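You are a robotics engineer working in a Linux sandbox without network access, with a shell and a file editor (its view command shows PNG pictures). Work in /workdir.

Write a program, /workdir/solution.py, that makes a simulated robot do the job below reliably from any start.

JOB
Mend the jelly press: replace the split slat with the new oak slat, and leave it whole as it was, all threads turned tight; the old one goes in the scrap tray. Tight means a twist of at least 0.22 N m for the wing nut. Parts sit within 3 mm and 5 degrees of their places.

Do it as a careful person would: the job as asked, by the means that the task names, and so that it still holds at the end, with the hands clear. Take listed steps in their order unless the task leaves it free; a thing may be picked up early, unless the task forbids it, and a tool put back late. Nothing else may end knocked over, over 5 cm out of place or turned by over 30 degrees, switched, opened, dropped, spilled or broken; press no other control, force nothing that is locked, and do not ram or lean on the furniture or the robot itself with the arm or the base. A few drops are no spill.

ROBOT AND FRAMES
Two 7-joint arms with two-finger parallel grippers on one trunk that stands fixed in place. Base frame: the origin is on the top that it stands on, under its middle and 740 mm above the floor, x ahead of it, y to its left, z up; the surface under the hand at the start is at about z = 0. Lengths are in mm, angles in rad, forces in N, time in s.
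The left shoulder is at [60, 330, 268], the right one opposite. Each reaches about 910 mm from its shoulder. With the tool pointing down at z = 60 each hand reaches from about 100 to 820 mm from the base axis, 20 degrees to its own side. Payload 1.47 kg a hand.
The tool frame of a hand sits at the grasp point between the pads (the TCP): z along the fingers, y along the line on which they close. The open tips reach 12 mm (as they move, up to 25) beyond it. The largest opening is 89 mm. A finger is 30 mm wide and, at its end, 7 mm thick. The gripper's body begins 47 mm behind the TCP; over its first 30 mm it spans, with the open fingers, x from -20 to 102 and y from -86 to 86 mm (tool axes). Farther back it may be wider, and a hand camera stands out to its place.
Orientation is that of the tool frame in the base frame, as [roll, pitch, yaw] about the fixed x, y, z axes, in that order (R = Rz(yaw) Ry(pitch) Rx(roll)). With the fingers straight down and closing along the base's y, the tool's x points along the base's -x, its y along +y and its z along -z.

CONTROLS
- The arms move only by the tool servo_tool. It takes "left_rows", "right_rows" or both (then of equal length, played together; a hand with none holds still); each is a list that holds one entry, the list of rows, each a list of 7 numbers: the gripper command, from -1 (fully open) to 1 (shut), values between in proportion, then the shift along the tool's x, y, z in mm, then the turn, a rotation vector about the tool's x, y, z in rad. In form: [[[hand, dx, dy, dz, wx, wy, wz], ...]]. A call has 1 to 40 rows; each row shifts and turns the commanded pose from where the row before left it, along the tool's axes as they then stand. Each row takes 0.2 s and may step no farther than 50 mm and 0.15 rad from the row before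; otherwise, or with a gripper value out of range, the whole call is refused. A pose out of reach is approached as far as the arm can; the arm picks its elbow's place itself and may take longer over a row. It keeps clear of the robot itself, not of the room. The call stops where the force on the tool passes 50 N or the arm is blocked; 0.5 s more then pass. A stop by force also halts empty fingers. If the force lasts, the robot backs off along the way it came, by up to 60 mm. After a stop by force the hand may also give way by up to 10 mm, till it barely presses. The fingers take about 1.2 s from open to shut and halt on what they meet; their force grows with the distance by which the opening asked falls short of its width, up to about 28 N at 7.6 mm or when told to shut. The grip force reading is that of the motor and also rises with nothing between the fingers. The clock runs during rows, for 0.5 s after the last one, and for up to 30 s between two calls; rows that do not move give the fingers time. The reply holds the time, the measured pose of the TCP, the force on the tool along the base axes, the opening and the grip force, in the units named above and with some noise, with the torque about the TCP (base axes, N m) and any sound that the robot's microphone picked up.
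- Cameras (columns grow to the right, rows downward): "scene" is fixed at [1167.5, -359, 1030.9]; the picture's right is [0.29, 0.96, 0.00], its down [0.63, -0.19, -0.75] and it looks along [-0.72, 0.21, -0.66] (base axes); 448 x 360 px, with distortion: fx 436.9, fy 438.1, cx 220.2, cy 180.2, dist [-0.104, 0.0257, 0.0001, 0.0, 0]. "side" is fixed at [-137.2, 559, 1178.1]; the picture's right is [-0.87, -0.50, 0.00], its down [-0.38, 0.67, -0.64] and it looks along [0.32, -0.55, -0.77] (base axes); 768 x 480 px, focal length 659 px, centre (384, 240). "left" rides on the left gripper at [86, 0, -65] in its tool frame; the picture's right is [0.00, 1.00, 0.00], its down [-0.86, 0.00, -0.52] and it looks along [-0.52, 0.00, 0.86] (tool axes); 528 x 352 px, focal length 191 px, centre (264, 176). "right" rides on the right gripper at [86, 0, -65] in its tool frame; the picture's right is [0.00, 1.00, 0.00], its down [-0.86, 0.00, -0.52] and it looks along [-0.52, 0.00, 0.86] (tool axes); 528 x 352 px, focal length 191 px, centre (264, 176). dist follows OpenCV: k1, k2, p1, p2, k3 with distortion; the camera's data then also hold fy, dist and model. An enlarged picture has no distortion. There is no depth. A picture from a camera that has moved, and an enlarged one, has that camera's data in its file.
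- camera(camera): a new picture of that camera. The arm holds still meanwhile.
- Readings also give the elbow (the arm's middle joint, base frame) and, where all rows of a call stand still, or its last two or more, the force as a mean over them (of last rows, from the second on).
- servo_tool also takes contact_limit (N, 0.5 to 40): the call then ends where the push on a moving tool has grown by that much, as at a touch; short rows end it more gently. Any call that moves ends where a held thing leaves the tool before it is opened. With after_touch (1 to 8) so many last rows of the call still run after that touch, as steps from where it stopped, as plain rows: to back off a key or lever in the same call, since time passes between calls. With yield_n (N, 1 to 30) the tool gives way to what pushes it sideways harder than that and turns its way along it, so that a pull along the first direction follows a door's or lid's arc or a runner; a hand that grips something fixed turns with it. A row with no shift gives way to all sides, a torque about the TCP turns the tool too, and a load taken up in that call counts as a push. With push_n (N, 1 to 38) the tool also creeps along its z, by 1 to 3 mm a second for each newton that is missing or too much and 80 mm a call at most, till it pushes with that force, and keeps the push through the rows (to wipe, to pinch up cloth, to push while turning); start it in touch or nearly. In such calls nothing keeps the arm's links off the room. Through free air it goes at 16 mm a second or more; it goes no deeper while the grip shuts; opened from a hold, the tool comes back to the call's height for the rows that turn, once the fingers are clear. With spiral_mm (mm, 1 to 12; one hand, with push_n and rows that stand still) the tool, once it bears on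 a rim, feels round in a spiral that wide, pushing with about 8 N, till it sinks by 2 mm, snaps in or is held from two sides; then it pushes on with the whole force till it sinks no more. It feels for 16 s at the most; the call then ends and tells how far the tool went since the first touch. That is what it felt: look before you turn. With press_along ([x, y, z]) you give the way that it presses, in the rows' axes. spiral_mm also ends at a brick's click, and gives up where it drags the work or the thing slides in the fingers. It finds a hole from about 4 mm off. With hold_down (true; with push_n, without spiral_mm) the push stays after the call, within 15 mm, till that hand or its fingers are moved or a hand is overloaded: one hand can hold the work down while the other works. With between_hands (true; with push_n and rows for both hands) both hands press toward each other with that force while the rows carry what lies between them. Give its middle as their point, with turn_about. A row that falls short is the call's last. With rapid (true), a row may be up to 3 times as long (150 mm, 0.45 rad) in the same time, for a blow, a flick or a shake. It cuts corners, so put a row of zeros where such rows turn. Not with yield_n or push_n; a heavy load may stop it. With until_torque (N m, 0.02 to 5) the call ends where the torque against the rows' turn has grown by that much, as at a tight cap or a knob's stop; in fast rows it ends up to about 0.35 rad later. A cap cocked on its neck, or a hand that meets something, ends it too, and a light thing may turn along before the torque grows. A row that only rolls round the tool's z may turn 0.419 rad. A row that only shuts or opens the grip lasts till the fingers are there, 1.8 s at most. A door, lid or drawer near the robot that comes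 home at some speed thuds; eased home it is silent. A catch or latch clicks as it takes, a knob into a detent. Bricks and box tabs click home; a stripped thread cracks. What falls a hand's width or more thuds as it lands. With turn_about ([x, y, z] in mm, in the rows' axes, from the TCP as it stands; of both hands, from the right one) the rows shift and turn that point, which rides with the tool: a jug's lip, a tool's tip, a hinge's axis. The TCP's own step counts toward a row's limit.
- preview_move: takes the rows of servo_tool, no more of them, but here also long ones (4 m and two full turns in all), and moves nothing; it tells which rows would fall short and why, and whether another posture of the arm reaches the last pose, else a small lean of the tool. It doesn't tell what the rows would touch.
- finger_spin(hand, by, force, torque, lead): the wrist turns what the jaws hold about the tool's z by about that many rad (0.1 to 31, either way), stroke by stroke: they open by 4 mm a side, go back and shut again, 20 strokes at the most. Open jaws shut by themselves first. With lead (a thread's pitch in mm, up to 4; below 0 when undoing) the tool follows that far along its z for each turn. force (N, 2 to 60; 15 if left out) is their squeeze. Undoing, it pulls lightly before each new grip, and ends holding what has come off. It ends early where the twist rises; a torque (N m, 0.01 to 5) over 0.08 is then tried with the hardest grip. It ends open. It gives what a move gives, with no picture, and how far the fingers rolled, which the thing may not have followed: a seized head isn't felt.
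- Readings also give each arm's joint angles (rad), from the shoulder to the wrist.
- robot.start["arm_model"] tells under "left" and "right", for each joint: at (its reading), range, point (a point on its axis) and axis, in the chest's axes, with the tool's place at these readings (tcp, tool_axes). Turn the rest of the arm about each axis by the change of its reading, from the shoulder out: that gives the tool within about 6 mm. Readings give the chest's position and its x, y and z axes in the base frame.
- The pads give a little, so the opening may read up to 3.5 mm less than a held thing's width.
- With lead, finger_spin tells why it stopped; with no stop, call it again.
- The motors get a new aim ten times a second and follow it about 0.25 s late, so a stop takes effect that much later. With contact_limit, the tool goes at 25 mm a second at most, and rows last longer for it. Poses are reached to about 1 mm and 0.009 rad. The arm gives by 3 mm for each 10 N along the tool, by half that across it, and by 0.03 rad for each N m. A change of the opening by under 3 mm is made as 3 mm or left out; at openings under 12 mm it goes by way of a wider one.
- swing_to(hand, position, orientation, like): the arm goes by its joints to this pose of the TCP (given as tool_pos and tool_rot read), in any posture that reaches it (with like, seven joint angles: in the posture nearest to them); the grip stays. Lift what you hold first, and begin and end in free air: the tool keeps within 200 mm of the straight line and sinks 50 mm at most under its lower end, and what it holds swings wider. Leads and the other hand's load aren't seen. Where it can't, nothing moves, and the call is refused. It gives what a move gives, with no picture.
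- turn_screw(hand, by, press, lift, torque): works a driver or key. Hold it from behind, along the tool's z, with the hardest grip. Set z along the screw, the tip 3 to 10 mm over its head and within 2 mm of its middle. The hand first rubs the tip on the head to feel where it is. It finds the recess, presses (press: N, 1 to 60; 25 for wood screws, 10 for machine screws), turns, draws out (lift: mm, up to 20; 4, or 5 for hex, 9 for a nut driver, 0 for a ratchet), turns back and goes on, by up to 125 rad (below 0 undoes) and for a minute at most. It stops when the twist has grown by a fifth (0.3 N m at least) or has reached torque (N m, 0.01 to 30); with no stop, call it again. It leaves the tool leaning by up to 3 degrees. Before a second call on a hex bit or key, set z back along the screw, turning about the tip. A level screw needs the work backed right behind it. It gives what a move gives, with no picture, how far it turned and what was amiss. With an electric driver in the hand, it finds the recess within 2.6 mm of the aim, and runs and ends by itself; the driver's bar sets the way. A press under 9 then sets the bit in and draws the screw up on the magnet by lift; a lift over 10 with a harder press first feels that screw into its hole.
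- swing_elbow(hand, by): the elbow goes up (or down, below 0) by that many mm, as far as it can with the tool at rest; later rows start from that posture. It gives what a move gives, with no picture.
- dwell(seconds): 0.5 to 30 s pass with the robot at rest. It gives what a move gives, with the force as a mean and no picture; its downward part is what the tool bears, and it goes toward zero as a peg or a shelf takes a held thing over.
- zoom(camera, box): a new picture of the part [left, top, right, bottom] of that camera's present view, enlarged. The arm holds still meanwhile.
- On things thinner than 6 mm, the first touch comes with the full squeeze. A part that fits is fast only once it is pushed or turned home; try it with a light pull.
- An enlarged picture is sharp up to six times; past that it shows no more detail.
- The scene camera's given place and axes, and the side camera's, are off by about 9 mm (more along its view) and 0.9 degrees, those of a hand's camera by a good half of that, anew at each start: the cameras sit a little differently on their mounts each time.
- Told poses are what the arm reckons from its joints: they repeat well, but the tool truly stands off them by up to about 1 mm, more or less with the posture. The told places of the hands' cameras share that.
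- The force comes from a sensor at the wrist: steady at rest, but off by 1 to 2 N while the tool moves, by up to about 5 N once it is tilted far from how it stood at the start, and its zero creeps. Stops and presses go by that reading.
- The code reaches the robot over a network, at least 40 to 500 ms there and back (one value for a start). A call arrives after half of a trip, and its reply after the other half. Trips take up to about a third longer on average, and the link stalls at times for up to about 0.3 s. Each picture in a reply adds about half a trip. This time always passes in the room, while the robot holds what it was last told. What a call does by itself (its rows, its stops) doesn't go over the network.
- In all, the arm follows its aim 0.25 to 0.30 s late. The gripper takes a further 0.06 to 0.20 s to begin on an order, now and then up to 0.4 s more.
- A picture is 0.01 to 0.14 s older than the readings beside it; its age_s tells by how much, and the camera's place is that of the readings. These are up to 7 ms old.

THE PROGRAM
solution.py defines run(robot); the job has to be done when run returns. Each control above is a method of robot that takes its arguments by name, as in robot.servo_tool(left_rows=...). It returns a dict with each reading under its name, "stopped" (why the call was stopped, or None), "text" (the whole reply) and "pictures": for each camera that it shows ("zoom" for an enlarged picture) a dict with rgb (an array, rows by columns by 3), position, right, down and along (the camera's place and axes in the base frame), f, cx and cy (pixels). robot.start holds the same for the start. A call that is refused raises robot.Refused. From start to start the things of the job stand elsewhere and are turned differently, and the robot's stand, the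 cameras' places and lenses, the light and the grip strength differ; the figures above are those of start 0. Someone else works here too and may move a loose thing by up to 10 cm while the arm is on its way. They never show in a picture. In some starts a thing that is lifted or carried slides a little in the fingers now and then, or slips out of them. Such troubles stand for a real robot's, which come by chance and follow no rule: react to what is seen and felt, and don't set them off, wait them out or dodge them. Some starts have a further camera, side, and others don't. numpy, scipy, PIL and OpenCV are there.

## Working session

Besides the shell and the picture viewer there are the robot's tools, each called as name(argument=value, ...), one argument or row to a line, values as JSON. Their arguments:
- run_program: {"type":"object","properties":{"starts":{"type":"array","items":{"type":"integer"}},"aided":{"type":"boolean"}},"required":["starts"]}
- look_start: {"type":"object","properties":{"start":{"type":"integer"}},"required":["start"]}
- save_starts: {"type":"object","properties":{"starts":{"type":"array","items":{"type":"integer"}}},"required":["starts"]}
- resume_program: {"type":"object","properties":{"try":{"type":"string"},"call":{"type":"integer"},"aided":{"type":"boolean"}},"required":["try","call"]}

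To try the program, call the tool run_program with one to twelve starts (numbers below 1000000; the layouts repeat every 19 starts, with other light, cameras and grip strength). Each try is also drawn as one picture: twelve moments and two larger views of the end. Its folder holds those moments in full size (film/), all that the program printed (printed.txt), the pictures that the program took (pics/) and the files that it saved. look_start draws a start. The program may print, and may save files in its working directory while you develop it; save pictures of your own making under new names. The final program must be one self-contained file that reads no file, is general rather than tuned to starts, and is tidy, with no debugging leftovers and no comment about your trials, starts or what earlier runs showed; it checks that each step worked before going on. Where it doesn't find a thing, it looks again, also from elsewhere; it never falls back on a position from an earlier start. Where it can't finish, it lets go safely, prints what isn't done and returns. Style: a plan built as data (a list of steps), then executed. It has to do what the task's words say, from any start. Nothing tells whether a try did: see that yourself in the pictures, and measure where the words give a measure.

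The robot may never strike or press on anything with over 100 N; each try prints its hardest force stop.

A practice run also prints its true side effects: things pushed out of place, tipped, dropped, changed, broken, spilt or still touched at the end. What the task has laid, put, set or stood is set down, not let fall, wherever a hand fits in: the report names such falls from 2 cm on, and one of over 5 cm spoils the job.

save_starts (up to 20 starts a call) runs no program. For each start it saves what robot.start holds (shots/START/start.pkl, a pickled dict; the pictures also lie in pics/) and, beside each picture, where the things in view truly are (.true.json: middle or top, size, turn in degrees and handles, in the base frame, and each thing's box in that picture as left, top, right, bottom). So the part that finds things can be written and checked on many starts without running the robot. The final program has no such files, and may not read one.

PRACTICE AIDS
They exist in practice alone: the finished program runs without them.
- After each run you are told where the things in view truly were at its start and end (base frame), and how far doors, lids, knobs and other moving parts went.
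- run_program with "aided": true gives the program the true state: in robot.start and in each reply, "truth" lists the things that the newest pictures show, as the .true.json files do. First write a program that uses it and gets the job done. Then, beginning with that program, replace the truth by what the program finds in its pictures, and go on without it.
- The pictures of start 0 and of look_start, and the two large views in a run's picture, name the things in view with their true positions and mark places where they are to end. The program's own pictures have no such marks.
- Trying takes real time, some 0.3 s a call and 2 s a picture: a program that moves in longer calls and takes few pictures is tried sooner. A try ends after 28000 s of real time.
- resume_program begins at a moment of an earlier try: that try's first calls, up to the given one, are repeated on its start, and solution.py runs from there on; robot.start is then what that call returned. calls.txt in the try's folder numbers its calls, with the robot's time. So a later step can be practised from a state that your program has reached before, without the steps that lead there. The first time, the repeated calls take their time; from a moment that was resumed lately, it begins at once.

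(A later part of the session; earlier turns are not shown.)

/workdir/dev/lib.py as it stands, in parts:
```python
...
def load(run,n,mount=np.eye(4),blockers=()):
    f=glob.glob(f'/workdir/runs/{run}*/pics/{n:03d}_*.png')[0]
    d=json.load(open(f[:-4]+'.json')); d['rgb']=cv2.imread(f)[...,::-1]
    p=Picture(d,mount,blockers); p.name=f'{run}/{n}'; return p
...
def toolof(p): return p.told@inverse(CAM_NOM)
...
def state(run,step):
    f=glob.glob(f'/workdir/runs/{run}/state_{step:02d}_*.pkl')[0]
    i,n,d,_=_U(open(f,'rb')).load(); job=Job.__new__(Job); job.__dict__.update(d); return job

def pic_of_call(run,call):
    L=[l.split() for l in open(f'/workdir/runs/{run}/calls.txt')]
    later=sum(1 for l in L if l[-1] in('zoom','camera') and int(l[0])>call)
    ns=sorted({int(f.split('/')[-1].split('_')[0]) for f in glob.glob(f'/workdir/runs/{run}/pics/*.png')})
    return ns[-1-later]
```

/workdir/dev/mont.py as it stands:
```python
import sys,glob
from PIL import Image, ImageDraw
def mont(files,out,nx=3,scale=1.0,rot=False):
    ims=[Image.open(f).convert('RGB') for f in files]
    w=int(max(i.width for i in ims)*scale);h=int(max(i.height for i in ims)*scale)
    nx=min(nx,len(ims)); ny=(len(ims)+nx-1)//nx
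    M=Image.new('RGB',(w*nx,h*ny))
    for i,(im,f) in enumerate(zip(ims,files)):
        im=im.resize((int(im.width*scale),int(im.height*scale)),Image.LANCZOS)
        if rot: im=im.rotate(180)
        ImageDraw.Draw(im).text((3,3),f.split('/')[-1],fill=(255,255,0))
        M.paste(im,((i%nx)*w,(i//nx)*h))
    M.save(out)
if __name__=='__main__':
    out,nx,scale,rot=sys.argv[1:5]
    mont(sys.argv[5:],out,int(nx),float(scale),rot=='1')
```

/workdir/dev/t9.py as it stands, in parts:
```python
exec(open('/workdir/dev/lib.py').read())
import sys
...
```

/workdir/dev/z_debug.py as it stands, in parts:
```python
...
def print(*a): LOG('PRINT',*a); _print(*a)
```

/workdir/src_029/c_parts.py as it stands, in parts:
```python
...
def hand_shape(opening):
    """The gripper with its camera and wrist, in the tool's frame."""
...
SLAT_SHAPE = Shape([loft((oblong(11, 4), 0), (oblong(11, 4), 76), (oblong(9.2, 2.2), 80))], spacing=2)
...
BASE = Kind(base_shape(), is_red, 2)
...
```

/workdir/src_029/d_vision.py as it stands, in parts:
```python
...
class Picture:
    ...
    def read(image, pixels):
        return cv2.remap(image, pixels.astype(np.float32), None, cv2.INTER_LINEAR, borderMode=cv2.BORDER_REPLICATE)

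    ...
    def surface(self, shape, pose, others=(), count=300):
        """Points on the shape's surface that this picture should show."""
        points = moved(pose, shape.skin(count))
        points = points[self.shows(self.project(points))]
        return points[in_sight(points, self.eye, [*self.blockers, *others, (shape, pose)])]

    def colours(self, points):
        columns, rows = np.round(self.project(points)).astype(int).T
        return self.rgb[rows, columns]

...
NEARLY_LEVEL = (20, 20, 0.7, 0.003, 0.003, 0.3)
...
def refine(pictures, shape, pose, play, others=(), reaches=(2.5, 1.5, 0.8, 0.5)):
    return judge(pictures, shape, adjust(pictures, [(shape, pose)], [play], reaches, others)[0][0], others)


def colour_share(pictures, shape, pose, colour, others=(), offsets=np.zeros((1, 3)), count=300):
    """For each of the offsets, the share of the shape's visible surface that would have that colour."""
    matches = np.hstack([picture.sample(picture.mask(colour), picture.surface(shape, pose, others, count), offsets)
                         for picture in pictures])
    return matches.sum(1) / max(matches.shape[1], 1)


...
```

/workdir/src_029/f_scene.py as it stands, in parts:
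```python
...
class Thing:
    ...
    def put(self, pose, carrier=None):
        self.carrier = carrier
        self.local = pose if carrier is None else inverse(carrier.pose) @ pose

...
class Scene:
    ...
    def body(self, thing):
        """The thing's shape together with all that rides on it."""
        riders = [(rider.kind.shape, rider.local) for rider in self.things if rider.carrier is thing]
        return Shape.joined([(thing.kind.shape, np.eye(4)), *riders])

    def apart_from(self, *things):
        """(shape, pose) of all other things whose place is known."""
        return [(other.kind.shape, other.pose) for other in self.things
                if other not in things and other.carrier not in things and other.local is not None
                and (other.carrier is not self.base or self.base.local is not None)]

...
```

run_program(
  starts=[50,56,57,58,59,60,61,62,63,64],
  aided=true,
)

```text
start 50: the program ran to its end; ended at 477 s after 291 calls; force stops 0; side effects: none; picture: runs/029_start50/film.png
truly, at the start (base frame, mm): jelly press base middle [275.0, 24.0, 109.0], turned -76.0 degrees; oak slat middle [271.0, -263.0, 52.0], turned -85.0 degrees; oak slat middle [246.0, -11.0, 68.0], turned -40.0 degrees; oak slat middle [272.0, -22.0, 68.0], turned -4.0 degrees; oak slat middle [318.0, 7.0, 68.0], turned 68.0 degrees; oak slat middle [320.0, 35.0, 68.0], turned 104.0 degrees; oak slat middle [305.0, 59.0, 68.0], turned 140.0 degrees; oak slat middle [278.0, 70.0, 68.0], turned 176.0 degrees; oak slat middle [251.0, 63.0, 68.0], turned -148.0 degrees; oak slat middle [232.0, 41.0, 68.0], turned -112.0 degrees; cage hoop middle [275.0, 24.0, 104.0], turned -76.0 degrees; filling collar middle [275.0, 24.0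, 123.0], turned -76.0 degrees; press yoke middle [275.0, 24.0, 183.0], turned -76.0 degrees; wing nut middle [254.0, 108.0, 202.0], turned -76.0 degrees; wing nut middle [296.0, -60.0, 202.0], turned -76.0 degrees; split slat middle [230.0, 13.0, 68.0], turned -76.0 degrees
truly, at the end (base frame, mm): jelly press base middle [274.0, 24.0, 109.0], turned -76.0 degrees; oak slat middle [271.0, -263.0, 52.0], turned -85.0 degrees; oak slat middle [245.0, -11.0, 68.0], turned -40.0 degrees; oak slat middle [271.0, -22.0, 68.0], turned -4.0 degrees; oak slat middle [299.0, -15.0, 68.0], turned 32.0 degrees; oak slat middle [317.0, 7.0, 68.0], turned 68.0 degrees; oak slat middle [319.0, 35.0, 68.0], turned 104.0 degrees; oak slat middle [304.0, 59.0, 68.0], turned 140.0 degrees; oak slat middle [277.0, 70.0, 68.0], turned 176.0 degrees; oak slat middle [250.0, 63.0, 68.0], turned -148.0 degrees; oak slat middle [231.0, 41.0, 68.0], turned -112.0 degrees; cage hoop middle [311.0, -469.0, 9.0], turned -76.0 degrees; filling collar middle [262.0, -159.0, 30.0], turned 104.0 degrees; press yoke middle [331.0, 171.0, 70.0], turned -76.0 degrees; wing nut middle [243.0, 199.0, 23.0], turned 104.0 degrees; wing nut middle [397.0, -64.0, 23.0], turned 101.0 degrees
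Stopped: no slat looked split. Not done: find the split slat; lay the split slat in the scrap tray; put in the new slat; put the hoop back; put the collar back; put the yoke back; screw the second wing nut on tight; screw the first wing nut on tight; look the press over

start 56: the program ran to its end; ended at 968 s after 642 calls; force stops 0; side effects: none; picture: runs/029_start56/film.png
truly, at the start (base frame, mm): jelly press base middle [350.0, 89.0, 109.0], turned -111.0 degrees; oak slat middle [296.0, -70.0, 52.0], turned -87.0 degrees; oak slat middle [306.0, 77.0, 68.0], turned -75.0 degrees; oak slat middle [347.0, 43.0, 68.0], turned -3.0 degrees; oak slat middle [375.0, 50.0, 68.0], turned 33.0 degrees; oak slat middle [393.0, 72.0, 68.0], turned 69.0 degrees; oak slat middle [395.0, 101.0, 68.0], turned 105.0 degrees; oak slat middle [379.0, 125.0, 68.0], turned 141.0 degrees; oak slat middle [353.0, 135.0, 68.0], turned 177.0 degrees; oak slat middle [325.0, 128.0, 68.0], turned -147.0 degrees; cage hoop middle [350.0, 89.0, 104.0], turned -111.0 degrees; filling collar middle [350.0, 89.0, 123.0], turned -111.0 degrees; press yoke middle [350.0, 89.0, 183.0], turned -111.0 degrees; wing nut middle [382.0, 170.0, 202.0], turned -111.0 degrees; wing nut middle [318.0, 8.0, 202.0], turned -111.0 degrees; split slat middle [307.0, 106.0, 68.0], turned -111.0 degrees
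truly, at the end (base frame, mm): jelly press base middle [351.0, 88.0, 109.0], turned -111.0 degrees; oak slat middle [308.0, 105.0, 68.0], turned -111.0 degrees; oak slat middle [306.0, 77.0, 68.0], turned -75.0 degrees; oak slat middle [348.0, 42.0, 68.0], turned -3.0 degrees; oak slat middle [376.0, 50.0, 68.0], turned 33.0 degrees; oak slat middle [394.0, 72.0, 68.0], turned 69.0 degrees; oak slat middle [395.0, 100.0, 68.0], turned 104.0 degrees; oak slat middle [380.0, 124.0, 68.0], turned 141.0 degrees; oak slat middle [354.0, 134.0, 68.0], turned 177.0 degrees; oak slat middle [326.0, 127.0, 68.0], turned -147.0 degrees; cage hoop middle [351.0, 89.0, 104.0], turned -111.0 degrees; filling collar middle [351.0, 88.0, 123.0], turned -111.0 degrees; press yoke middle [351.0, 89.0, 183.0], turned -111.0 degrees; wing nut middle [383.0, 169.0, 202.0], turned -65.0 degrees; wing nut middle [319.0, 7.0, 202.0], turned -70.0 degrees; split slat middle [411.0, -127.0, 27.0], turned 96.0 degrees

start 57: the program ran to its end; ended at 1069 s after 667 calls; force stops 0; side effects: none; picture: runs/029_start57/film.png
truly, at the start (base frame, mm): jelly press base middle [295.0, 53.0, 109.0], turned -115.0 degrees; oak slat middle [253.0, -267.0, 52.0], turned -89.0 degrees; oak slat middle [249.0, 44.0, 68.0], turned -79.0 degrees; oak slat middle [263.0, 19.0, 68.0], turned -43.0 degrees; oak slat middle [289.0, 7.0, 68.0], turned -7.0 degrees; oak slat middle [317.0, 12.0, 68.0], turned 29.0 degrees; oak slat middle [336.0, 33.0, 68.0], turned 65.0 degrees; oak slat middle [340.0, 61.0, 68.0], turned 101.0 degrees; oak slat middle [301.0, 98.0, 68.0], turned 173.0 degrees; oak slat middle [273.0, 93.0, 68.0], turned -151.0 degrees; cage hoop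 middle [295.0, 53.0, 104.0], turned -115.0 degrees; filling collar middle [295.0, 53.0, 123.0], turned -115.0 degrees; press yoke middle [295.0, 53.0, 183.0], turned -115.0 degrees; wing nut middle [332.0, 131.0, 202.0], turned -115.0 degrees; wing nut middle [257.0, -26.0, 202.0], turned -115.0 degrees; split slat middle [253.0, 72.0, 68.0], turned -115.0 degrees
truly, at the end (base frame, mm): jelly press base middle [295.0, 52.0, 109.0], turned -116.0 degrees; oak slat middle [254.0, 72.0, 68.0], turned -116.0 degrees; oak slat middle [250.0, 43.0, 68.0], turned -80.0 degrees; oak slat middle [264.0, 18.0, 68.0], turned -44.0 degrees; oak slat middle [289.0, 6.0, 68.0], turned -8.0 degrees; oak slat middle [317.0, 11.0, 68.0], turned 28.0 degrees; oak slat middle [337.0, 32.0, 68.0], turned 64.0 degrees; oak slat middle [340.0, 60.0, 68.0], turned 100.0 degrees; oak slat middle [301.0, 97.0, 68.0], turned 172.0 degrees; oak slat middle [273.0, 92.0, 68.0], turned -152.0 degrees; cage hoop middle [295.0, 52.0, 104.0], turned -117.0 degrees; filling collar middle [296.0, 51.0, 123.0], turned -115.0 degrees; press yoke middle [295.0, 51.0, 183.0], turned -116.0 degrees; wing nut middle [333.0, 130.0, 202.0], turned -65.0 degrees; wing nut middle [258.0, -27.0, 202.0], turned 118.0 degrees; split slat middle [346.0, -180.0, 27.0], turned -59.0 degrees

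start 58: the program ran to its end; ended at 1151 s after 638 calls; force stops 0; side effects: none; picture: runs/029_start58/film.png
truly, at the start (base frame, mm): jelly press base middle [375.0, -82.0, 109.0], turned -113.0 degrees; oak slat middle [311.0, -332.0, 52.0], turned -89.0 degrees; oak slat middle [331.0, -92.0, 68.0], turned -77.0 degrees; oak slat middle [345.0, -117.0, 68.0], turned -41.0 degrees; oak slat middle [371.0, -128.0, 68.0], turned -5.0 degrees; oak slat middle [399.0, -122.0, 68.0], turned 31.0 degrees; oak slat middle [418.0, -100.0, 68.0], turned 67.0 degrees; oak slat middle [379.0, -36.0, 68.0], turned 175.0 degrees; oak slat middle [352.0, -43.0, 68.0], turned -149.0 degrees; cage hoop middle [375.0, -82.0, 104.0], turned -113.0 degrees; filling collar middle [375.0, -82.0, 123.0], turned -113.0 degrees; press yoke middle [375.0, -82.0, 183.0], turned -113.0 degrees; wing nut middle [410.0, -2.0, 202.0], turned -113.0 degrees; wing nut middle [341.0, -162.0, 202.0], turned -113.0 degrees; split slat middle [333.0, -64.0, 68.0], turned -113.0 degrees; scrap tray inside top [433.0, -316.0, 16.0], turned -62.0 degrees
truly, at the end (base frame, mm): jelly press base middle [375.0, -81.0, 109.0], turned -113.0 degrees; oak slat middle [333.0, -63.0, 68.0], turned -113.0 degrees; oak slat middle [331.0, -92.0, 68.0], turned -77.0 degrees; oak slat middle [345.0, -116.0, 68.0], turned -41.0 degrees; oak slat middle [371.0, -127.0, 68.0], turned -5.0 degrees; oak slat middle [399.0, -121.0, 68.0], turned 31.0 degrees; oak slat middle [418.0, -100.0, 68.0], turned 67.0 degrees; oak slat middle [380.0, -36.0, 68.0], turned 175.0 degrees; oak slat middle [352.0, -42.0, 68.0], turned -149.0 degrees; cage hoop middle [376.0, -82.0,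 104.0], turned -113.0 degrees; filling collar middle [376.0, -82.0, 123.0], turned -113.0 degrees; press yoke middle [376.0, -81.0, 183.0], turned -113.0 degrees; wing nut middle [410.0, -1.0, 202.0], turned -80.0 degrees; wing nut middle [341.0, -161.0, 202.0], turned 92.0 degrees; split slat middle [434.0, -315.0, 27.0], turned -153.0 degrees; scrap tray inside top [433.0, -316.0, 16.0], turned -62.0 degrees

start 59: the program ran to its end; ended at 1020 s after 669 calls; force stops 0; side effects: none; picture: runs/029_start59/film.png
truly, at the start (base frame, mm): jelly press base middle [289.0, -9.0, 109.0], turned -111.0 degrees; oak slat middle [196.0, -220.0, 52.0], turned -94.0 degrees; oak slat middle [245.0, -21.0, 68.0], turned -75.0 degrees; oak slat middle [286.0, -55.0, 68.0], turned -3.0 degrees; oak slat middle [314.0, -48.0, 68.0], turned 33.0 degrees; oak slat middle [332.0, -26.0, 68.0], turned 69.0 degrees; oak slat middle [334.0, 3.0, 68.0], turned 105.0 degrees; oak slat middle [318.0, 26.0, 68.0], turned 141.0 degrees; oak slat middle [292.0, 37.0, 68.0], turned 177.0 degrees; oak slat middle [264.0, 30.0, 68.0], turned -147.0 degrees; cage hoop middle [289.0, -9.0, 104.0], turned -111.0 degrees; filling collar middle [289.0, -9.0, 123.0], turned -111.0 degrees; press yoke middle [289.0, -9.0, 183.0], turned -111.0 degrees; wing nut middle [321.0, 72.0, 202.0], turned -111.0 degrees; wing nut middle [257.0, -90.0, 202.0], turned -111.0 degrees; split slat middle [246.0, 8.0, 68.0], turned -111.0 degrees
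truly, at the end (base frame, mm): jelly press base middle [288.0, -10.0, 109.0], turned -112.0 degrees; oak slat middle [245.0, 7.0, 68.0], turned 68.0 degrees; oak slat middle [243.0, -21.0, 68.0], turned -76.0 degrees; oak slat middle [285.0, -56.0, 68.0], turned -4.0 degrees; oak slat middle [312.0, -49.0, 68.0], turned 32.0 degrees; oak slat middle [330.0, -27.0, 68.0], turned 68.0 degrees; oak slat middle [332.0, 2.0, 68.0], turned 105.0 degrees; oak slat middle [317.0, 26.0, 68.0], turned 141.0 degrees; oak slat middle [290.0, 36.0, 68.0], turned 177.0 degrees; oak slat middle [263.0, 29.0, 68.0], turned -148.0 degrees; cage hoop middle [287.0, -10.0, 104.0], turned -112.0 degrees; filling collar middle [287.0, -10.0, 123.0], turned -112.0 degrees; press yoke middle [288.0, -9.0, 183.0], turned -112.0 degrees; wing nut middle [320.0, 71.0, 202.0], turned -61.0 degrees; wing nut middle [256.0, -91.0, 202.0], turned 114.0 degrees; split slat middle [308.0, -232.0, 27.0], turned 163.0 degrees

start 60: the program ran to its end; ended at 1038 s after 690 calls; force stops 0; side effects: none; picture: runs/029_start60/film.png
truly, at the start (base frame, mm): jelly press base middle [278.0, 91.0, 109.0], turned -72.0 degrees; oak slat middle [207.0, -158.0, 52.0], turned -90.0 degrees; oak slat middle [250.0, 54.0, 68.0], turned -36.0 degrees; oak slat middle [277.0, 45.0, 68.0], turned 0.0 degrees; oak slat middle [305.0, 54.0, 68.0], turned 36.0 degrees; oak slat middle [321.0, 77.0, 68.0], turned 72.0 degrees; oak slat middle [322.0, 105.0, 68.0], turned 108.0 degrees; oak slat middle [305.0, 128.0, 68.0], turned 144.0 degrees; oak slat middle [278.0, 137.0, 68.0], turned 180.0 degrees; oak slat middle [251.0, 129.0, 68.0], turned -144.0 degrees; oak slat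 middle [234.0, 106.0, 68.0], turned -108.0 degrees; cage hoop middle [278.0, 91.0, 104.0], turned -72.0 degrees; filling collar middle [278.0, 91.0, 123.0], turned -72.0 degrees; press yoke middle [278.0, 91.0, 183.0], turned -72.0 degrees; wing nut middle [252.0, 174.0, 202.0], turned -72.0 degrees; wing nut middle [304.0, 8.0, 202.0], turned -72.0 degrees
truly, at the end (base frame, mm): jelly press base middle [277.0, 92.0, 109.0], turned -72.0 degrees; oak slat middle [233.0, 78.0, 68.0], turned -72.0 degrees; oak slat middle [250.0, 55.0, 68.0], turned -36.0 degrees; oak slat middle [277.0, 46.0, 68.0], turned -1.0 degrees; oak slat middle [304.0, 55.0, 68.0], turned 36.0 degrees; oak slat middle [321.0, 78.0, 68.0], turned 72.0 degrees; oak slat middle [321.0, 106.0, 68.0], turned 108.0 degrees; oak slat middle [305.0, 129.0, 68.0], turned 144.0 degrees; oak slat middle [278.0, 138.0, 68.0], turned 180.0 degrees; oak slat middle [251.0, 130.0, 68.0], turned -144.0 degrees; oak slat middle [234.0, 107.0, 68.0], turned -108.0 degrees; cage hoop middle [277.0, 93.0, 104.0], turned -72.0 degrees; filling collar middle [278.0, 92.0, 123.0], turned -70.0 degrees; press yoke middle [278.0, 93.0, 183.0], turned -73.0 degrees; wing nut middle [251.0, 175.0, 202.0], turned -52.0 degrees; wing nut middle [304.0, 9.0, 202.0], turned 118.0 degrees
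second wing nut: the second wing nut was not where it had been

start 61: the program ran to its end; ended at 1019 s after 651 calls; force stops 0; side effects: none; picture: runs/029_start61/film.png
truly, at the start (base frame, mm): jelly press base middle [354.0, 58.0, 109.0], turned -129.0 degrees; oak slat middle [268.0, -259.0, 52.0], turned -95.0 degrees; oak slat middle [308.0, 61.0, 68.0], turned -93.0 degrees; oak slat middle [315.0, 33.0, 68.0], turned -57.0 degrees; oak slat middle [337.0, 15.0, 68.0], turned -21.0 degrees; oak slat middle [366.0, 13.0, 68.0], turned 15.0 degrees; oak slat middle [390.0, 29.0, 68.0], turned 51.0 degrees; oak slat middle [400.0, 55.0, 68.0], turned 87.0 degrees; oak slat middle [371.0, 101.0, 68.0], turned 159.0 degrees; oak slat middle [342.0, 102.0, 68.0], turned -165.0 degrees; cage hoop middle [354.0, 58.0, 104.0], turned -129.0 degrees; filling collar middle [354.0, 58.0, 123.0], turned -129.0 degrees; press yoke middle [354.0, 58.0, 183.0], turned -129.0 degrees; wing nut middle [409.0, 125.0, 202.0], turned -129.0 degrees; wing nut middle [299.0, -9.0, 202.0], turned -129.0 degrees; split slat middle [318.0, 87.0, 68.0], turned -129.0 degrees
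truly, at the end (base frame, mm): jelly press base middle [355.0, 59.0, 109.0], turned -129.0 degrees; oak slat middle [320.0, 88.0, 68.0], turned 51.0 degrees; oak slat middle [310.0, 61.0, 68.0], turned -93.0 degrees; oak slat middle [317.0, 34.0, 68.0], turned -57.0 degrees; oak slat middle [339.0, 16.0, 68.0], turned -21.0 degrees; oak slat middle [367.0, 14.0, 68.0], turned 14.0 degrees; oak slat middle [391.0, 30.0, 68.0], turned 51.0 degrees; oak slat middle [372.0, 101.0, 68.0], turned 159.0 degrees; oak slat middle [344.0, 103.0, 68.0], turned -166.0 degrees; cage hoop middle [356.0, 60.0, 104.0], turned -128.0 degrees; filling collar middle [356.0, 59.0, 123.0], turned -128.0 degrees; press yoke middle [356.0, 59.0, 183.0], turned -129.0 degrees; wing nut middle [411.0, 126.0, 202.0], turned -71.0 degrees; wing nut middle [300.0, -8.0, 202.0], turned 112.0 degrees; split slat middle [375.0, -329.0, 27.0], turned -88.0 degrees; scrap tray inside top [374.0, -329.0, 16.0], turned -95.0 degrees

start 62: the program ran to its end; ended at 967 s after 642 calls; force stops 0; side effects: none; picture: runs/029_start62/film.png
truly, at the start (base frame, mm): jelly press base middle [336.0, 99.0, 109.0], turned -90.0 degrees; oak slat middle [312.0, -170.0, 52.0], turned -86.0 degrees; oak slat middle [299.0, 72.0, 68.0], turned -54.0 degrees; oak slat middle [322.0, 56.0, 68.0], turned -18.0 degrees; oak slat middle [350.0, 56.0, 68.0], turned 18.0 degrees; oak slat middle [373.0, 73.0, 68.0], turned 54.0 degrees; oak slat middle [382.0, 100.0, 68.0], turned 90.0 degrees; oak slat middle [373.0, 127.0, 68.0], turned 126.0 degrees; oak slat middle [350.0, 143.0, 68.0], turned 162.0 degrees; oak slat middle [321.0, 143.0, 68.0], turned -162.0 degrees;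 oak slat middle [299.0, 126.0, 68.0], turned -126.0 degrees; cage hoop middle [336.0, 99.0, 104.0], turned -90.0 degrees; filling collar middle [336.0, 99.0, 123.0], turned -90.0 degrees; press yoke middle [336.0, 99.0, 183.0], turned -90.0 degrees; wing nut middle [335.0, 186.0, 202.0], turned -90.0 degrees; wing nut middle [336.0, 12.0, 202.0], turned -90.0 degrees
truly, at the end (base frame, mm): jelly press base middle [336.0, 100.0, 109.0], turned -90.0 degrees; oak slat middle [291.0, 100.0, 68.0], turned -90.0 degrees; oak slat middle [299.0, 74.0, 68.0], turned -54.0 degrees; oak slat middle [351.0, 57.0, 68.0], turned 18.0 degrees; oak slat middle [374.0, 74.0, 68.0], turned 54.0 degrees; oak slat middle [382.0, 101.0, 68.0], turned 90.0 degrees; oak slat middle [374.0, 128.0, 68.0], turned 126.0 degrees; oak slat middle [351.0, 144.0, 68.0], turned 162.0 degrees; oak slat middle [322.0, 144.0, 68.0], turned -162.0 degrees; oak slat middle [299.0, 128.0, 68.0], turned -126.0 degrees; cage hoop middle [337.0, 101.0, 104.0], turned -88.0 degrees; filling collar middle [337.0, 101.0, 123.0], turned -90.0 degrees; press yoke middle [337.0, 100.0, 183.0], turned -90.0 degrees; wing nut middle [336.0, 187.0, 202.0], turned 120.0 degrees; wing nut middle [337.0, 13.0, 202.0], turned 111.0 degrees; split slat middle [419.0, -153.0, 27.0], turned -18.0 degrees

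start 63: the program ran to its end; ended at 1047 s after 664 calls; force stops 0; side effects: none; picture: runs/029_start63/film.png
truly, at the start (base frame, mm): jelly press base middle [237.0, -73.0, 109.0], turned -87.0 degrees; oak slat middle [205.0, -235.0, 52.0], turned -90.0 degrees; oak slat middle [201.0, -101.0, 68.0], turned -51.0 degrees; oak slat middle [225.0, -117.0, 68.0], turned -15.0 degrees; oak slat middle [283.0, -70.0, 68.0], turned 93.0 degrees; oak slat middle [249.0, -28.0, 68.0], turned 165.0 degrees; oak slat middle [221.0, -30.0, 68.0], turned -159.0 degrees; oak slat middle [198.0, -47.0, 68.0], turned -123.0 degrees; cage hoop middle [237.0, -73.0, 104.0], turned -87.0 degrees; filling collar middle [237.0, -73.0, 123.0], turned -87.0 degrees; press yoke middle [237.0, -73.0, 183.0], turned -87.0 degrees; wing nut middle [233.0, 14.0, 202.0], turned -87.0 degrees; wing nut middle [241.0, -159.0, 202.0], turned -87.0 degrees; split slat middle [191.0, -75.0, 68.0], turned -87.0 degrees; scrap tray inside top [317.0, -297.0, 16.0], turned -90.0 degrees
truly, at the end (base frame, mm): jelly press base middle [237.0, -73.0, 109.0], turned -87.0 degrees; oak slat middle [191.0, -75.0, 68.0], turned 93.0 degrees; oak slat middle [201.0, -102.0, 68.0], turned -51.0 degrees; oak slat middle [283.0, -71.0, 68.0], turned 93.0 degrees; oak slat middle [249.0, -29.0, 68.0], turned 165.0 degrees; oak slat middle [220.0, -30.0, 68.0], turned -159.0 degrees; oak slat middle [198.0, -48.0, 68.0], turned -123.0 degrees; cage hoop middle [237.0, -73.0, 104.0], turned -88.0 degrees; filling collar middle [237.0, -73.0, 123.0], turned -88.0 degrees; press yoke middle [236.0, -72.0, 183.0], turned -88.0 degrees; wing nut middle [232.0, 14.0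, 202.0], turned 124.0 degrees; wing nut middle [241.0, -160.0, 202.0], turned -79.0 degrees; split slat middle [317.0, -296.0, 27.0], turned 27.0 degrees; scrap tray inside top [317.0, -297.0, 16.0], turned -90.0 degrees; press board middle [265.0, -35.0, 14.0], turned -90.0 degrees; scrap tray middle [317.0, -297.0, 25.0], turned -90.0 degrees
truly, parts that move: fruit cabinet fifth third drawer slides from 0 (shut) to 296 (open) mm: 0 at the start, 0 to 0 on the way, 0 at the end

start 64: the program ran to its end; ended at 1203 s after 700 calls; force stops 0; side effects: none; picture: runs/029_start64/film.png
truly, at the start (base frame, mm): jelly press base middle [371.0, 90.0, 109.0], turned -77.0 degrees; oak slat middle [274.0, -224.0, 52.0], turned -96.0 degrees; oak slat middle [341.0, 56.0, 68.0], turned -41.0 degrees; oak slat middle [367.0, 45.0, 68.0], turned -5.0 degrees; oak slat middle [395.0, 51.0, 68.0], turned 31.0 degrees; oak slat middle [414.0, 72.0, 68.0], turned 67.0 degrees; oak slat middle [416.0, 101.0, 68.0], turned 103.0 degrees; oak slat middle [402.0, 125.0, 68.0], turned 139.0 degrees; oak slat middle [375.0, 136.0, 68.0], turned 175.0 degrees; oak slat middle [329.0, 108.0, 68.0], turned -113.0 degrees; cage hoop middle [371.0, 90.0, 104.0], turned -77.0 degrees; filling collar middle [371.0, 90.0, 123.0], turned -77.0 degrees; press yoke middle [371.0, 90.0, 183.0], turned -77.0 degrees; wing nut middle [352.0, 175.0, 202.0], turned -77.0 degrees; wing nut middle [391.0, 6.0, 202.0], turned -77.0 degrees; split slat middle [326.0, 80.0, 68.0], turned -77.0 degrees
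truly, at the end (base frame, mm): jelly press base middle [371.0, 89.0, 109.0], turned -77.0 degrees; oak slat middle [326.0, 79.0, 68.0], turned 103.0 degrees; oak slat middle [341.0, 55.0, 68.0], turned -41.0 degrees; oak slat middle [395.0, 50.0, 68.0], turned 31.0 degrees; oak slat middle [413.0, 71.0, 68.0], turned 67.0 degrees; oak slat middle [416.0, 99.0, 68.0], turned 103.0 degrees; oak slat middle [402.0, 124.0, 68.0], turned 139.0 degrees; oak slat middle [375.0, 135.0, 68.0], turned 175.0 degrees; oak slat middle [329.0, 107.0, 68.0], turned -113.0 degrees; cage hoop middle [371.0, 90.0, 104.0], turned -77.0 degrees; filling collar middle [372.0, 89.0, 123.0], turned -80.0 degrees; press yoke middle [372.0, 89.0, 183.0], turned -77.0 degrees; wing nut middle [352.0, 174.0, 202.0], turned 119.0 degrees; wing nut middle [390.0, 4.0, 202.0], turned -73.0 degrees; split slat middle [378.0, -298.0, 27.0], turned -98.0 degrees; scrap tray inside top [379.0, -298.0, 16.0], turned -96.0 degrees
collar: the collar was not where it had been
```

```bash
cd /workdir; grep -v "   t[0-9]" runs/029_start50/log.txt | sed -n '/STEP 7/,$p' | cut -c1-190; ls runs/029_start50/fit_* | tail -6; ls runs/029_start50/pics | tail -10
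```

```text
 257 === STEP 7 take off the hoop
 258    preview every row is in reach
 262 FIT fit_near hoop 0.87/0.81 192 [273.45  23.97  96.36] y-76.05 t0.05 d [-0.79  0.19  0.36] 0.1s
 268    preview every row is in reach
 270 FIT measure_held hoop 0.92/0.90 166 [ 309.13 -469.01   20.76] y-76.05 t0.09 d [-0.77  0.16 -0.5 ] 0.1s
 278 FIT fit_near hoop 0.91/0.90 200 [ 310.79 -469.      0.21] y-76.05 t0.06 d [ 1.68 -0.49  0.21] 0.1s
 278       TRUE cage hoop (311.0, -469.0, 9.0) -76.0 0
 278 === STEP 8 find the split slat
 280 FIT fit_near press 0.00/0.00 0 [0. 0. 0.] y0.00 t0.00 d [-274.21  -23.75  -12.  ] 0.2s
 280 FIT fit_near press 0.00/0.00 0 [0. 0. 0.] y0.00 t0.00 d [-274.21  -23.75  -12.  ] 1.7s
 282 FIT fit_near press 0.67/0.65 1416 [273.26  23.85  11.95] y-76.17 t0.06 d [-0.94  0.1  -0.05] 0.2s
 284 FIT fit_near press 0.73/0.69 1370 [273.17  23.61  12.18] y-75.97 t0.04 d [-0.09 -0.23  0.23] 0.2s
 286 FIT fit_near press 0.00/0.00 0 [0. 0. 0.] y0.00 t0.00 d [-273.17  -23.61  -12.18] 0.3s
 286 FIT fit_near press 0.00/0.00 0 [0. 0. 0.] y0.00 t0.00 d [-273.17  -23.61  -12.18] 0.6s
 288 FIT fit_near press 0.66/0.65 1431 [273.18  23.61  12.18] y-76.11 t0.04 d [0.01 0.   0.  ] 0.2s
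 290 FIT fit_near press 0.80/0.78 1337 [273.24  23.58  12.16] y-75.90 t0.11 d [ 0.06 -0.04 -0.02] 0.2s
 290 PRINT Stopped: no slat looked split. Not done: find the split slat; lay the split slat in the scrap tray; put in the new slat; put the hoop back; put the collar back; put the yoke back;
 291 === END
runs/029_start50/fit_0270_0.jpg
runs/029_start50/fit_0278_0.jpg
runs/029_start50/fit_0282_0.jpg
runs/029_start50/fit_0284_0.jpg
runs/029_start50/fit_0288_0.jpg
runs/029_start50/fit_0290_0.jpg
323_zoom.json
323_zoom.png
325_zoom.json
325_zoom.png
327_zoom.json
327_zoom.png
329_zoom.json
329_zoom.png
331_zoom.json
331_zoom.png
```

```bash
cd /workdir && python dev/mont.py pics/a.png 3 1 0 runs/029_start50/pics/{321,323,325,327,329,331}_zoom.png
```

```text
(no output)
```

View /workdir/pics/a.png

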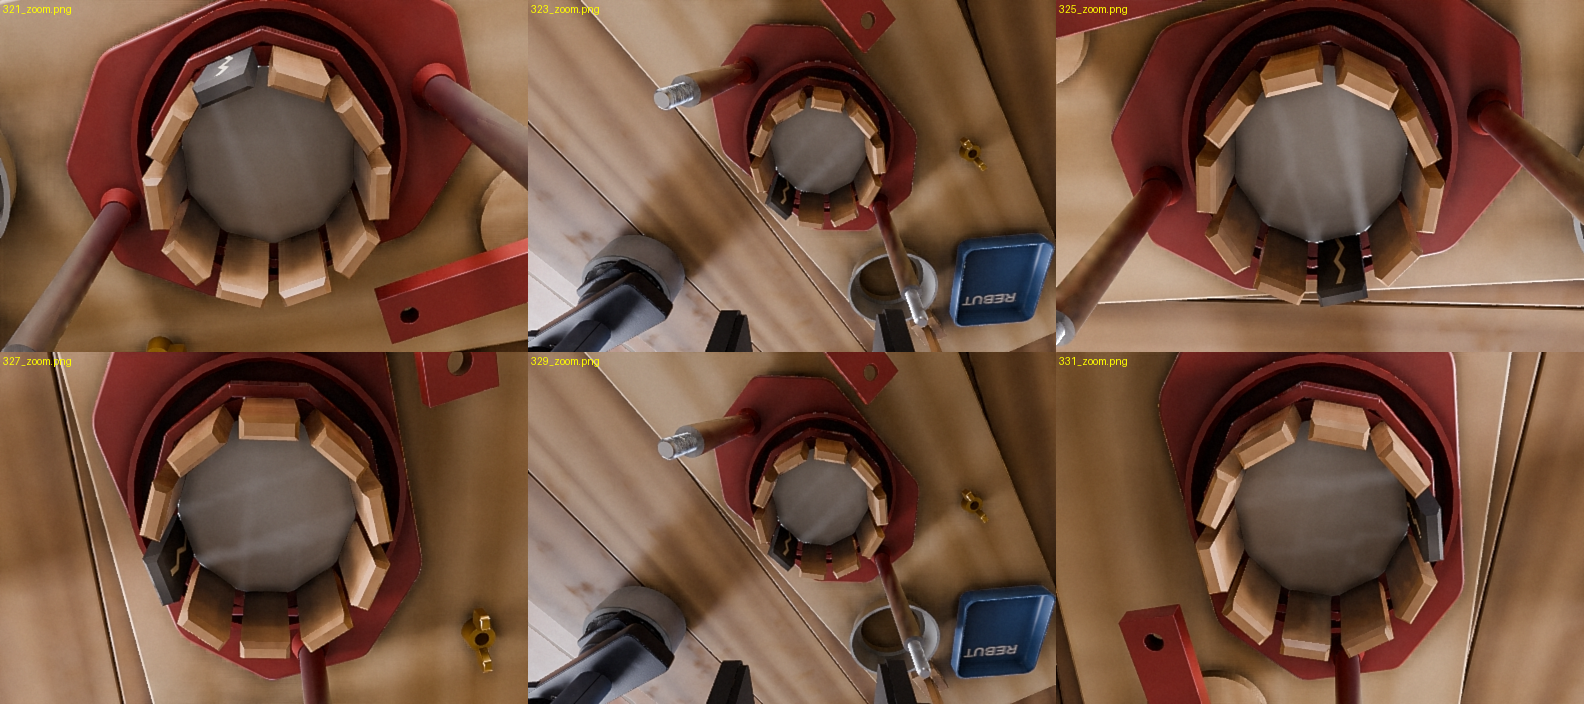

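```bash
cd /workdir && cat > dev/t10.py <<'EOF'
exec(open('/workdir/dev/lib.py').read())
import re
for r in sorted(x[5:] for x in glob.glob('runs/02[259]_start*')):
    try: job=state(r,8)
    except Exception as e: continue
    sc=job.scene
    L=open(f'runs/{r}/log.txt').read().split('=== STEP 8')[1].split('===')[0]
    calls=sorted({int(l.split()[0]) for l in L.split('\n') if ' FIT ' in l})
    for c in calls:
        p=load(r,pic_of_call(r,c),job.eyes.mount); p.blockers=[(hand_shape(38),toolof(p))]
        shape=sc.body(sc.base); f=refine([p],shape,sc.base.pose,NEARLY_LEVEL); sc.base.put(f.pose)
        red=colour_share([p],shape,f.pose,is_red)[0]; red2=colour_share([p],BASE.shape,f.pose,is_red,sc.apart_from()[1:])[0]
        col=[p.colours(p.surface(SLAT_SHAPE,s.pose,sc.apart_from(s))) for s in sc.slats]
        w=np.array([np.median((c[:,0]+5)/(c[:,2]+5)) if len(c) else np.inf for c in col]); v=np.array([np.median(c[:,0]-c[:,2]) for c in col]); b=np.array([np.median(c[:,0]) for c in col])
        print(r,c,'fit %.2f red %.2f %.2f'%(f.share,red,red2),np.argmin(w),np.sort(w)[:3],np.argmin(v),np.sort(v)[:3],np.argmin(b),np.sort(b)[:2])
EOF
python dev/t10.py
```

```text
022_start19 259 fit 0.75 red 0.30 0.66 0 [1.14 1.82 1.9 ] 0 [12. 45. 51.] 4 [68. 92.]
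022_start20 247 fit 0.75 red 0.35 0.70 0 [1.18 1.79 1.82] 0 [19. 54. 69.] 7 [ 98. 115.]
022_start21 288 fit 0.75 red 0.39 0.69 0 [1.04 1.63 1.78] 0 [ 3. 40. 43.] 4 [77.  85.5]
022_start26 254 fit 0.76 red 0.34 0.62 0 [1.11 1.62 1.76] 0 [15.  54.  64.5] 6 [97. 98.]
022_start28 279 fit 0.75 red 0.34 0.66 0 [1.23 2.   2.01] 0 [22.  50.5 57. ] 3 [81. 86.]
022_start29 260 fit 0.72 red 0.35 0.64 0 [1.08 1.67 1.69] 0 [ 9.  41.5 60. ] 6 [93. 95.]
022_start30 256 fit 0.74 red 0.38 0.69 0 [1.11 1.76 1.84] 0 [10.  47.  52.5] 6 [79.5 99. ]
022_start34 254 fit 0.71 red 0.35 0.66 0 [1.37 2.24 2.26] 0 [23.5 58.  59. ] 5 [76. 80.]
022_start35 244 fit 0.77 red 0.36 0.70 0 [1.22 1.69 1.78] 0 [21.  57.  60.5] 7 [100.  109.5]
025_start2 290 fit 0.80 red 0.36 0.68 0 [1.05 1.45 1.75] 0 [ 6. 48. 52.] 7 [ 88.5 101.5]
025_start21 275 fit 0.78 red 0.38 0.69 0 [1.01 1.48 1.62] 0 [ 1. 40. 41.] 7 [79.5 91. ]
025_start25 324 fit 0.73 red 0.35 0.69 0 [1.1  1.85 1.9 ] 0 [11.  52.  52.5] 4 [80. 82.]
025_start31 276 fit 0.74 red 0.39 0.71 0 [1.14 1.73 1.81] 0 [17. 59. 69.] 6 [102.  114.5]
025_start32 276 fit 0.80 red 0.40 0.74 0 [1.13 1.68 1.91] 0 [13. 41. 53.] 7 [67. 75.]
025_start36 301 fit 0.78 red 0.40 0.66 0 [1.21 1.64 1.82] 0 [24. 66. 69.] 7 [113. 114.]
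025_start37 289 fit 0.71 red 0.37 0.63 0 [1.13 1.67 1.78] 0 [18. 54. 60.] 7 [ 95. 105.]
025_start7 281 fit 0.81 red 0.37 0.65 0 [1.23 1.76 1.82] 0 [22. 63. 68.] 3 [107.5 109. ]
029_start50 280 fit 0.80 red 0.27 0.69 0 [1.06 1.73 1.76] 0 [ 8.  46.  51.5] 6 [81.5 99. ]
029_start50 282 fit 0.68 red 0.38 0.62 0 [1.71 1.73 1.76] 0 [13.  45.5 47. ] 0 [39. 71.]
029_start50 284 fit 0.73 red 0.40 0.68 7 [1.75 1.78 1.79] 0 [12. 48. 52.] 0 [33.  69.5]
029_start50 286 fit 0.78 red 0.26 0.69 0 [1.71 1.73 1.75] 0 [13. 47. 50.] 0 [33. 73.]
029_start50 288 fit 0.66 red 0.37 0.63 8 [1.6  1.68 1.72] 0 [11. 39. 42.] 0 [32.5 63. ]
029_start50 290 fit 0.80 red 0.39 0.74 1 [1.48 1.61 1.79] 0 [13.  46.5 47. ] 0 [41. 71.]
029_start56 282 fit 0.79 red 0.37 0.67 0 [1.07 1.79 1.85] 0 [ 8.  40.  47.5] 4 [69. 77.]
029_start57 312 fit 0.77 red 0.39 0.68 0 [1.1  1.78 1.8 ] 0 [11. 59. 60.] 7 [93.  97.5]
029_start58 274 fit 0.80 red 0.35 0.72 0 [1.07 1.68 1.68] 0 [ 7.  40.  40.5] 7 [75. 81.]
029_start59 281 fit 0.78 red 0.40 0.69 0 [1.07 1.61 1.77] 0 [ 7. 44. 45.] 4 [72. 73.]
029_start60 277 fit 0.77 red 0.35 0.67 0 [1.14 1.58 1.82] 0 [17. 60. 68.] 7 [119. 121.]
029_start61 279 fit 0.69 red 0.39 0.71 0 [1.15 1.72 1.91] 0 [14.  48.5 51. ] 4 [67.5 81. ]
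029_start62 279 fit 0.73 red 0.36 0.74 0 [1.03 1.68 1.72] 0 [ 3. 45. 51.] 7 [78. 79.]
029_start63 303 fit 0.78 red 0.32 0.70 0 [1.08 1.63 1.69] 0 [11. 56. 59.] 7 [101. 105.]
029_start64 271 fit 0.79 red 0.33 0.65 0 [1.09 1.59 1.73] 0 [ 8. 40. 50.] 6 [79. 81.]
```

```bash
cd /workdir && for s in 60 64; do echo == $s; grep -v "   t[0-9]" runs/029_start$s/log.txt | grep -B5 -A16 PRINT | cut -c1-170; done; grep -h TRUE runs/029_start60/log.txt | grep nut;  grep -h TRUE runs/029_start64/log.txt | grep collar
```

```text
== 60
 405       TRUE press yoke (278.0, 92.0, 183.0) -73.0 0
 405 === STEP 14 screw the second wing nut on tight
 406    preview every row is in reach
 410 FIT fit_near second wing nut 0.00/0.00 0 [0. 0. 0.] y0.00 t0.00 d [-216.25   41.58  -12.  ] 0.1s
 410 FIT fit_near second wing nut 0.00/0.00 0 [0. 0. 0.] y0.00 t0.00 d [-216.25   41.58  -12.  ] 0.2s
 410 PRINT second wing nut: the second wing nut was not where it had been
 413 FIT fit_near second wing nut 0.00/0.00 0 [0. 0. 0.] y0.00 t0.00 d [-216.25   41.58  -12.  ] 0.1s
 413 FIT fit_near second wing nut 0.00/0.00 0 [0. 0. 0.] y0.00 t0.00 d [-216.25   41.58  -12.  ] 0.2s
 417       NOW wing nut [264.0, -88.0, 23.0] -72.0 0
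 417       NOW wing nut [240.0, -122.0, 23.0] 96.0 0
 417       mid [ 238.1  -121.21   23.79]
 417 FIT search_fallen second wing nut 0.54/0.52 379 [ 238.26 -121.01   12.79] y-84.93 t1.30 d [ 22.01 -79.44   0.79] 2.2s
 419 FIT fit_near press 0.69/0.67 561 [276.23  91.38  12.18] y-72.96 t0.54 d [-0.86  0.11  0.33] 0.2s
 421 FIT fit_near scrap tray 0.58/0.52 453 [ 316.37 -218.72   11.49] y0.29 t0.18 d [-0.42  0.79  0.41] 0.1s
 421 FIT fit_near scrap tray 0.59/0.55 453 [ 317.32 -216.44   13.25] y0.30 t0.15 d [0.53 3.07 2.18] 0.3s
 423 FIT fit_near slat holder 0.91/0.89 130 [ 205.02 -157.47   11.63] y-89.89 t0.06 d [-0.9  -0.71 -0.37] 0.1s
 425 FIT fit_near first wing nut 0.76/0.68 171 [262.08 -88.12  11.63] y-72.33 t0.03 d [-1.59  0.71 -0.12] 0.1s
 426    preview every row is in reach
 430 FIT fit_near second wing nut 0.88/0.85 191 [ 239.74 -121.77   12.56] y-83.61 t0.08 d [ 1.62 -0.47  0.56] 0.1s
 437    preview every row is in reach
 439 FIT measure_held second wing nut 0.79/0.75 170 [191.71 -77.85  57.63] y-55.29 t0.41 d [-0.43 -0.14 -0.93] 0.2s
 447 FIT fit_near second wing nut 0.88/0.85 191 [192.39 -77.31  12.36] y-54.72 t0.09 d [-0.03  0.92  0.36] 0.1s
== 64
 381 FIT fit_near hoop 0.88/0.85 195 [371.51  90.05  96.57] y-77.00 t0.01 d [0.14 0.54 0.15] 0.1s
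 381 === STEP 12 put the collar back
 382    preview every row is in reach
 386 FIT fit_near collar 0.00/0.00 0 [0. 0. 0.] y0.00 t0.00 d [-397.07   86.05  -12.  ] 0.1s
 386 FIT fit_near collar 0.00/0.00 0 [0. 0. 0.] y0.00 t0.00 d [-397.07   86.05  -12.  ] 0.1s
 386 PRINT collar: the collar was not where it had been
 389 FIT fit_near collar 0.00/0.00 0 [0. 0. 0.] y0.00 t0.00 d [-397.07   86.05  -12.  ] 0.1s
 389 FIT fit_near collar 0.00/0.00 0 [0. 0. 0.] y0.00 t0.00 d [-397.07   86.05  -12.  ] 0.1s
 393       NOW filling collar [397.0, -181.0, 30.0] -18.0 0
 393       mid [ 396.85 -181.82   30.44]
 393 FIT search_fallen collar 0.79/0.76 662 [ 396.85 -181.79   12.94] y-0.13 t0.11 d [ -0.22 -95.74   0.94] 2.8s
 395 FIT fit_near press 0.63/0.59 905 [371.36  89.49  11.9 ] y-77.08 t0.03 d [-0.04 -0.06 -0.52] 0.2s
 397 FIT fit_near scrap tray 0.55/0.47 472 [ 378.44 -299.57   13.79] y-6.35 t0.11 d [ 0.3  -0.37  0.69] 0.1s
 397 FIT fit_near scrap tray 0.59/0.50 472 [ 378.42 -299.5    13.81] y-6.44 t0.13 d [ 0.29 -0.29  0.72] 0.3s
 399 FIT fit_near slat holder 0.84/0.77 125 [ 274.73 -225.08   12.45] y83.71 t0.07 d [ 0.08 -0.3   0.45] 0.1s
 401 FIT fit_near yoke 0.73/0.70 438 [294.96 -37.16  11.08] y-77.21 t0.05 d [ 0.03 -0.01 -0.81] 0.1s
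 403 FIT fit_near first wing nut 0.70/0.65 199 [176.34  -2.1   -0.58] y-78.65 t0.05 d [-0.79  0.2  -0.22] 0.1s
 405 FIT fit_near second wing nut 0.74/0.71 153 [ 321.81 -115.57   11.37] y-76.17 t0.02 d [-0.7   0.1  -0.16] 0.1s
 406    preview every row is in reach
 409 FIT fit_near collar 0.86/0.84 303 [ 397.01 -181.93   12.47] y-15.22 t0.06 d [ 0.12 -0.04  0.47] 0.1s
 417    preview every row is in reach
 420 FIT fit_near press 0.58/0.53 514 [371.88  89.29  11.74] y-76.93 t0.14 d [ 0.52 -0.21 -0.16] 0.1s
  15       TRUE wing nut (252.0, 174.0, 202.0) -72.0 0
  15       TRUE wing nut (304.0, 8.0, 202.0) -72.0 0
 114       TRUE wing nut (264.0, -88.0, 23.0) -72.0 0
 209       TRUE wing nut (216.0, -41.0, 23.0) 105.0 0
 573       TRUE wing nut (304.0, 9.0, 202.0) 118.0 0
 687       TRUE wing nut (251.0, 175.0, 202.0) -52.0 0
  15       TRUE filling collar (371.0, 90.0, 123.0) -77.0 0
 249       TRUE filling collar (397.0, -86.0, 30.0) -17.0 0
 431       TRUE filling collar (372.0, 90.0, 123.0) -80.0 0
 583       TRUE filling collar (372.0, 89.0, 123.0) -80.0 0
```

```bash
cd /workdir && cat dev/fitstat2.py; python dev/fitstat2.py 029
```

```text
import re,glob,sys,collections,numpy as np
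D=collections.defaultdict(list)
for f in sum((glob.glob(f'/workdir/runs/{r}_*/log.txt') for r in sys.argv[1:]),[]):
    L=open(f).read().split('\n'); last={}
    for l in L:
        m=re.match(r'\s*(\d+) FIT (\w+) (.*?) ?(\d\.\d\d)/(-?\d\.\d\d) (\d+)',l)
        if m:
            k=(m[1],m[2],m[3].replace('first ','').replace('second ','')); v=(float(m[4]),float(m[5]),int(m[6]))
            last[k]=max(last.get(k,v),v)
    for k,v in last.items():
        if v[0]>=.45: D[k[1:]].append(v)
for k,v in sorted(D.items()):
    v=np.array(v); print('%-32s n%3d share min %.2f med %.2f | weakest'%(' '.join(k),len(v),v[:,0].min(),np.median(v[:,0])),np.sort(v[:,1])[:5],'med %.2f'%np.median(v[:,1]),'| count',np.sort(v[:,2])[:3].astype(int))
calibrate                        n 40 share min 0.57 med 0.69 | weakest [0.54 0.54 0.55 0.57 0.61] med 0.66 | count [575 575 590]
find_board                       n 20 share min 0.54 med 0.84 | weakest [0.23 0.35 0.42 0.52 0.52] med 0.68 | count [287 291 291]
fit_near collar                  n 38 share min 0.82 med 0.88 | weakest [0.79 0.79 0.8  0.8  0.81] med 0.85 | count [295 300 301]
fit_near hoop                    n 38 share min 0.85 med 0.91 | weakest [0.8  0.81 0.81 0.81 0.83] med 0.87 | count [188 189 190]
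fit_near new slat                n 20 share min 0.77 med 0.86 | weakest [0.54 0.56 0.57 0.63 0.63] med 0.71 | count [56 60 88]
fit_near press                   n 78 share min 0.54 med 0.67 | weakest [0.48 0.51 0.51 0.52 0.52] med 0.64 | count [461 464 502]
fit_near scrap tray              n 11 share min 0.50 med 0.62 | weakest [0.37 0.5  0.54 0.55 0.55] med 0.60 | count [285 297 307]
fit_near slat holder             n  2 share min 0.84 med 0.88 | weakest [0.77 0.89] med 0.83 | count [125 130]
fit_near split slat              n  9 share min 0.77 med 0.80 | weakest [0.52 0.65 0.69 0.7  0.71] med 0.71 | count [86 86 88]
fit_near wing nut                n 99 share min 0.70 med 0.85 | weakest [0.61 0.62 0.63 0.63 0.64] med 0.76 | count [133 133 135]
fit_near yoke                    n 40 share min 0.60 med 0.71 | weakest [0.55 0.58 0.58 0.6  0.6 ] med 0.69 | count [438 443 444]
measure_held collar              n 19 share min 0.58 med 0.85 | weakest [0.43 0.73 0.76 0.77 0.77] med 0.82 | count [215 221 221]
measure_held hoop                n 19 share min 0.81 med 0.88 | weakest [0.73 0.78 0.79 0.8  0.81] med 0.85 | count [153 155 156]
measure_held new slat            n 16 share min 0.66 med 0.77 | weakest [0.41 0.48 0.49 0.52 0.54] med 0.59 | count [63 63 63]
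measure_held split slat          n  9 share min 0.63 med 0.69 | weakest [0.44 0.46 0.62 0.65 0.66] med 0.66 | count [87 88 90]
measure_held wing nut            n 43 share min 0.48 med 0.79 | weakest [0.33 0.46 0.52 0.56 0.58] med 0.73 | count [118 119 119]
measure_held yoke                n 19 share min 0.63 med 0.67 | weakest [0.53 0.53 0.56 0.57 0.58] med 0.61 | count [433 435 438]
search new slat                  n 10 share min 0.55 med 0.64 | weakest [0.51 0.52 0.53 0.53 0.53] med 0.54 | count [154 154 154]
search press                     n  2 share min 0.54 med 0.55 | weakest [0.5 0.5] med 0.50 | count [1334 1438]
search scrap tray                n 10 share min 0.58 med 0.69 | weakest [0.55 0.56 0.57 0.59 0.62] med 0.63 | count [109 134 137]
search_fallen collar             n  1 share min 0.79 med 0.79 | weakest [0.76] med 0.76 | count [662]
search_fallen split slat         n  9 share min 0.49 med 0.70 | weakest [0.23 0.34 0.38 0.39 0.42] med 0.42 | count [209 219 222]
search_fallen wing nut           n  1 share min 0.54 med 0.54 | weakest [0.52] med 0.52 | count [379]
```

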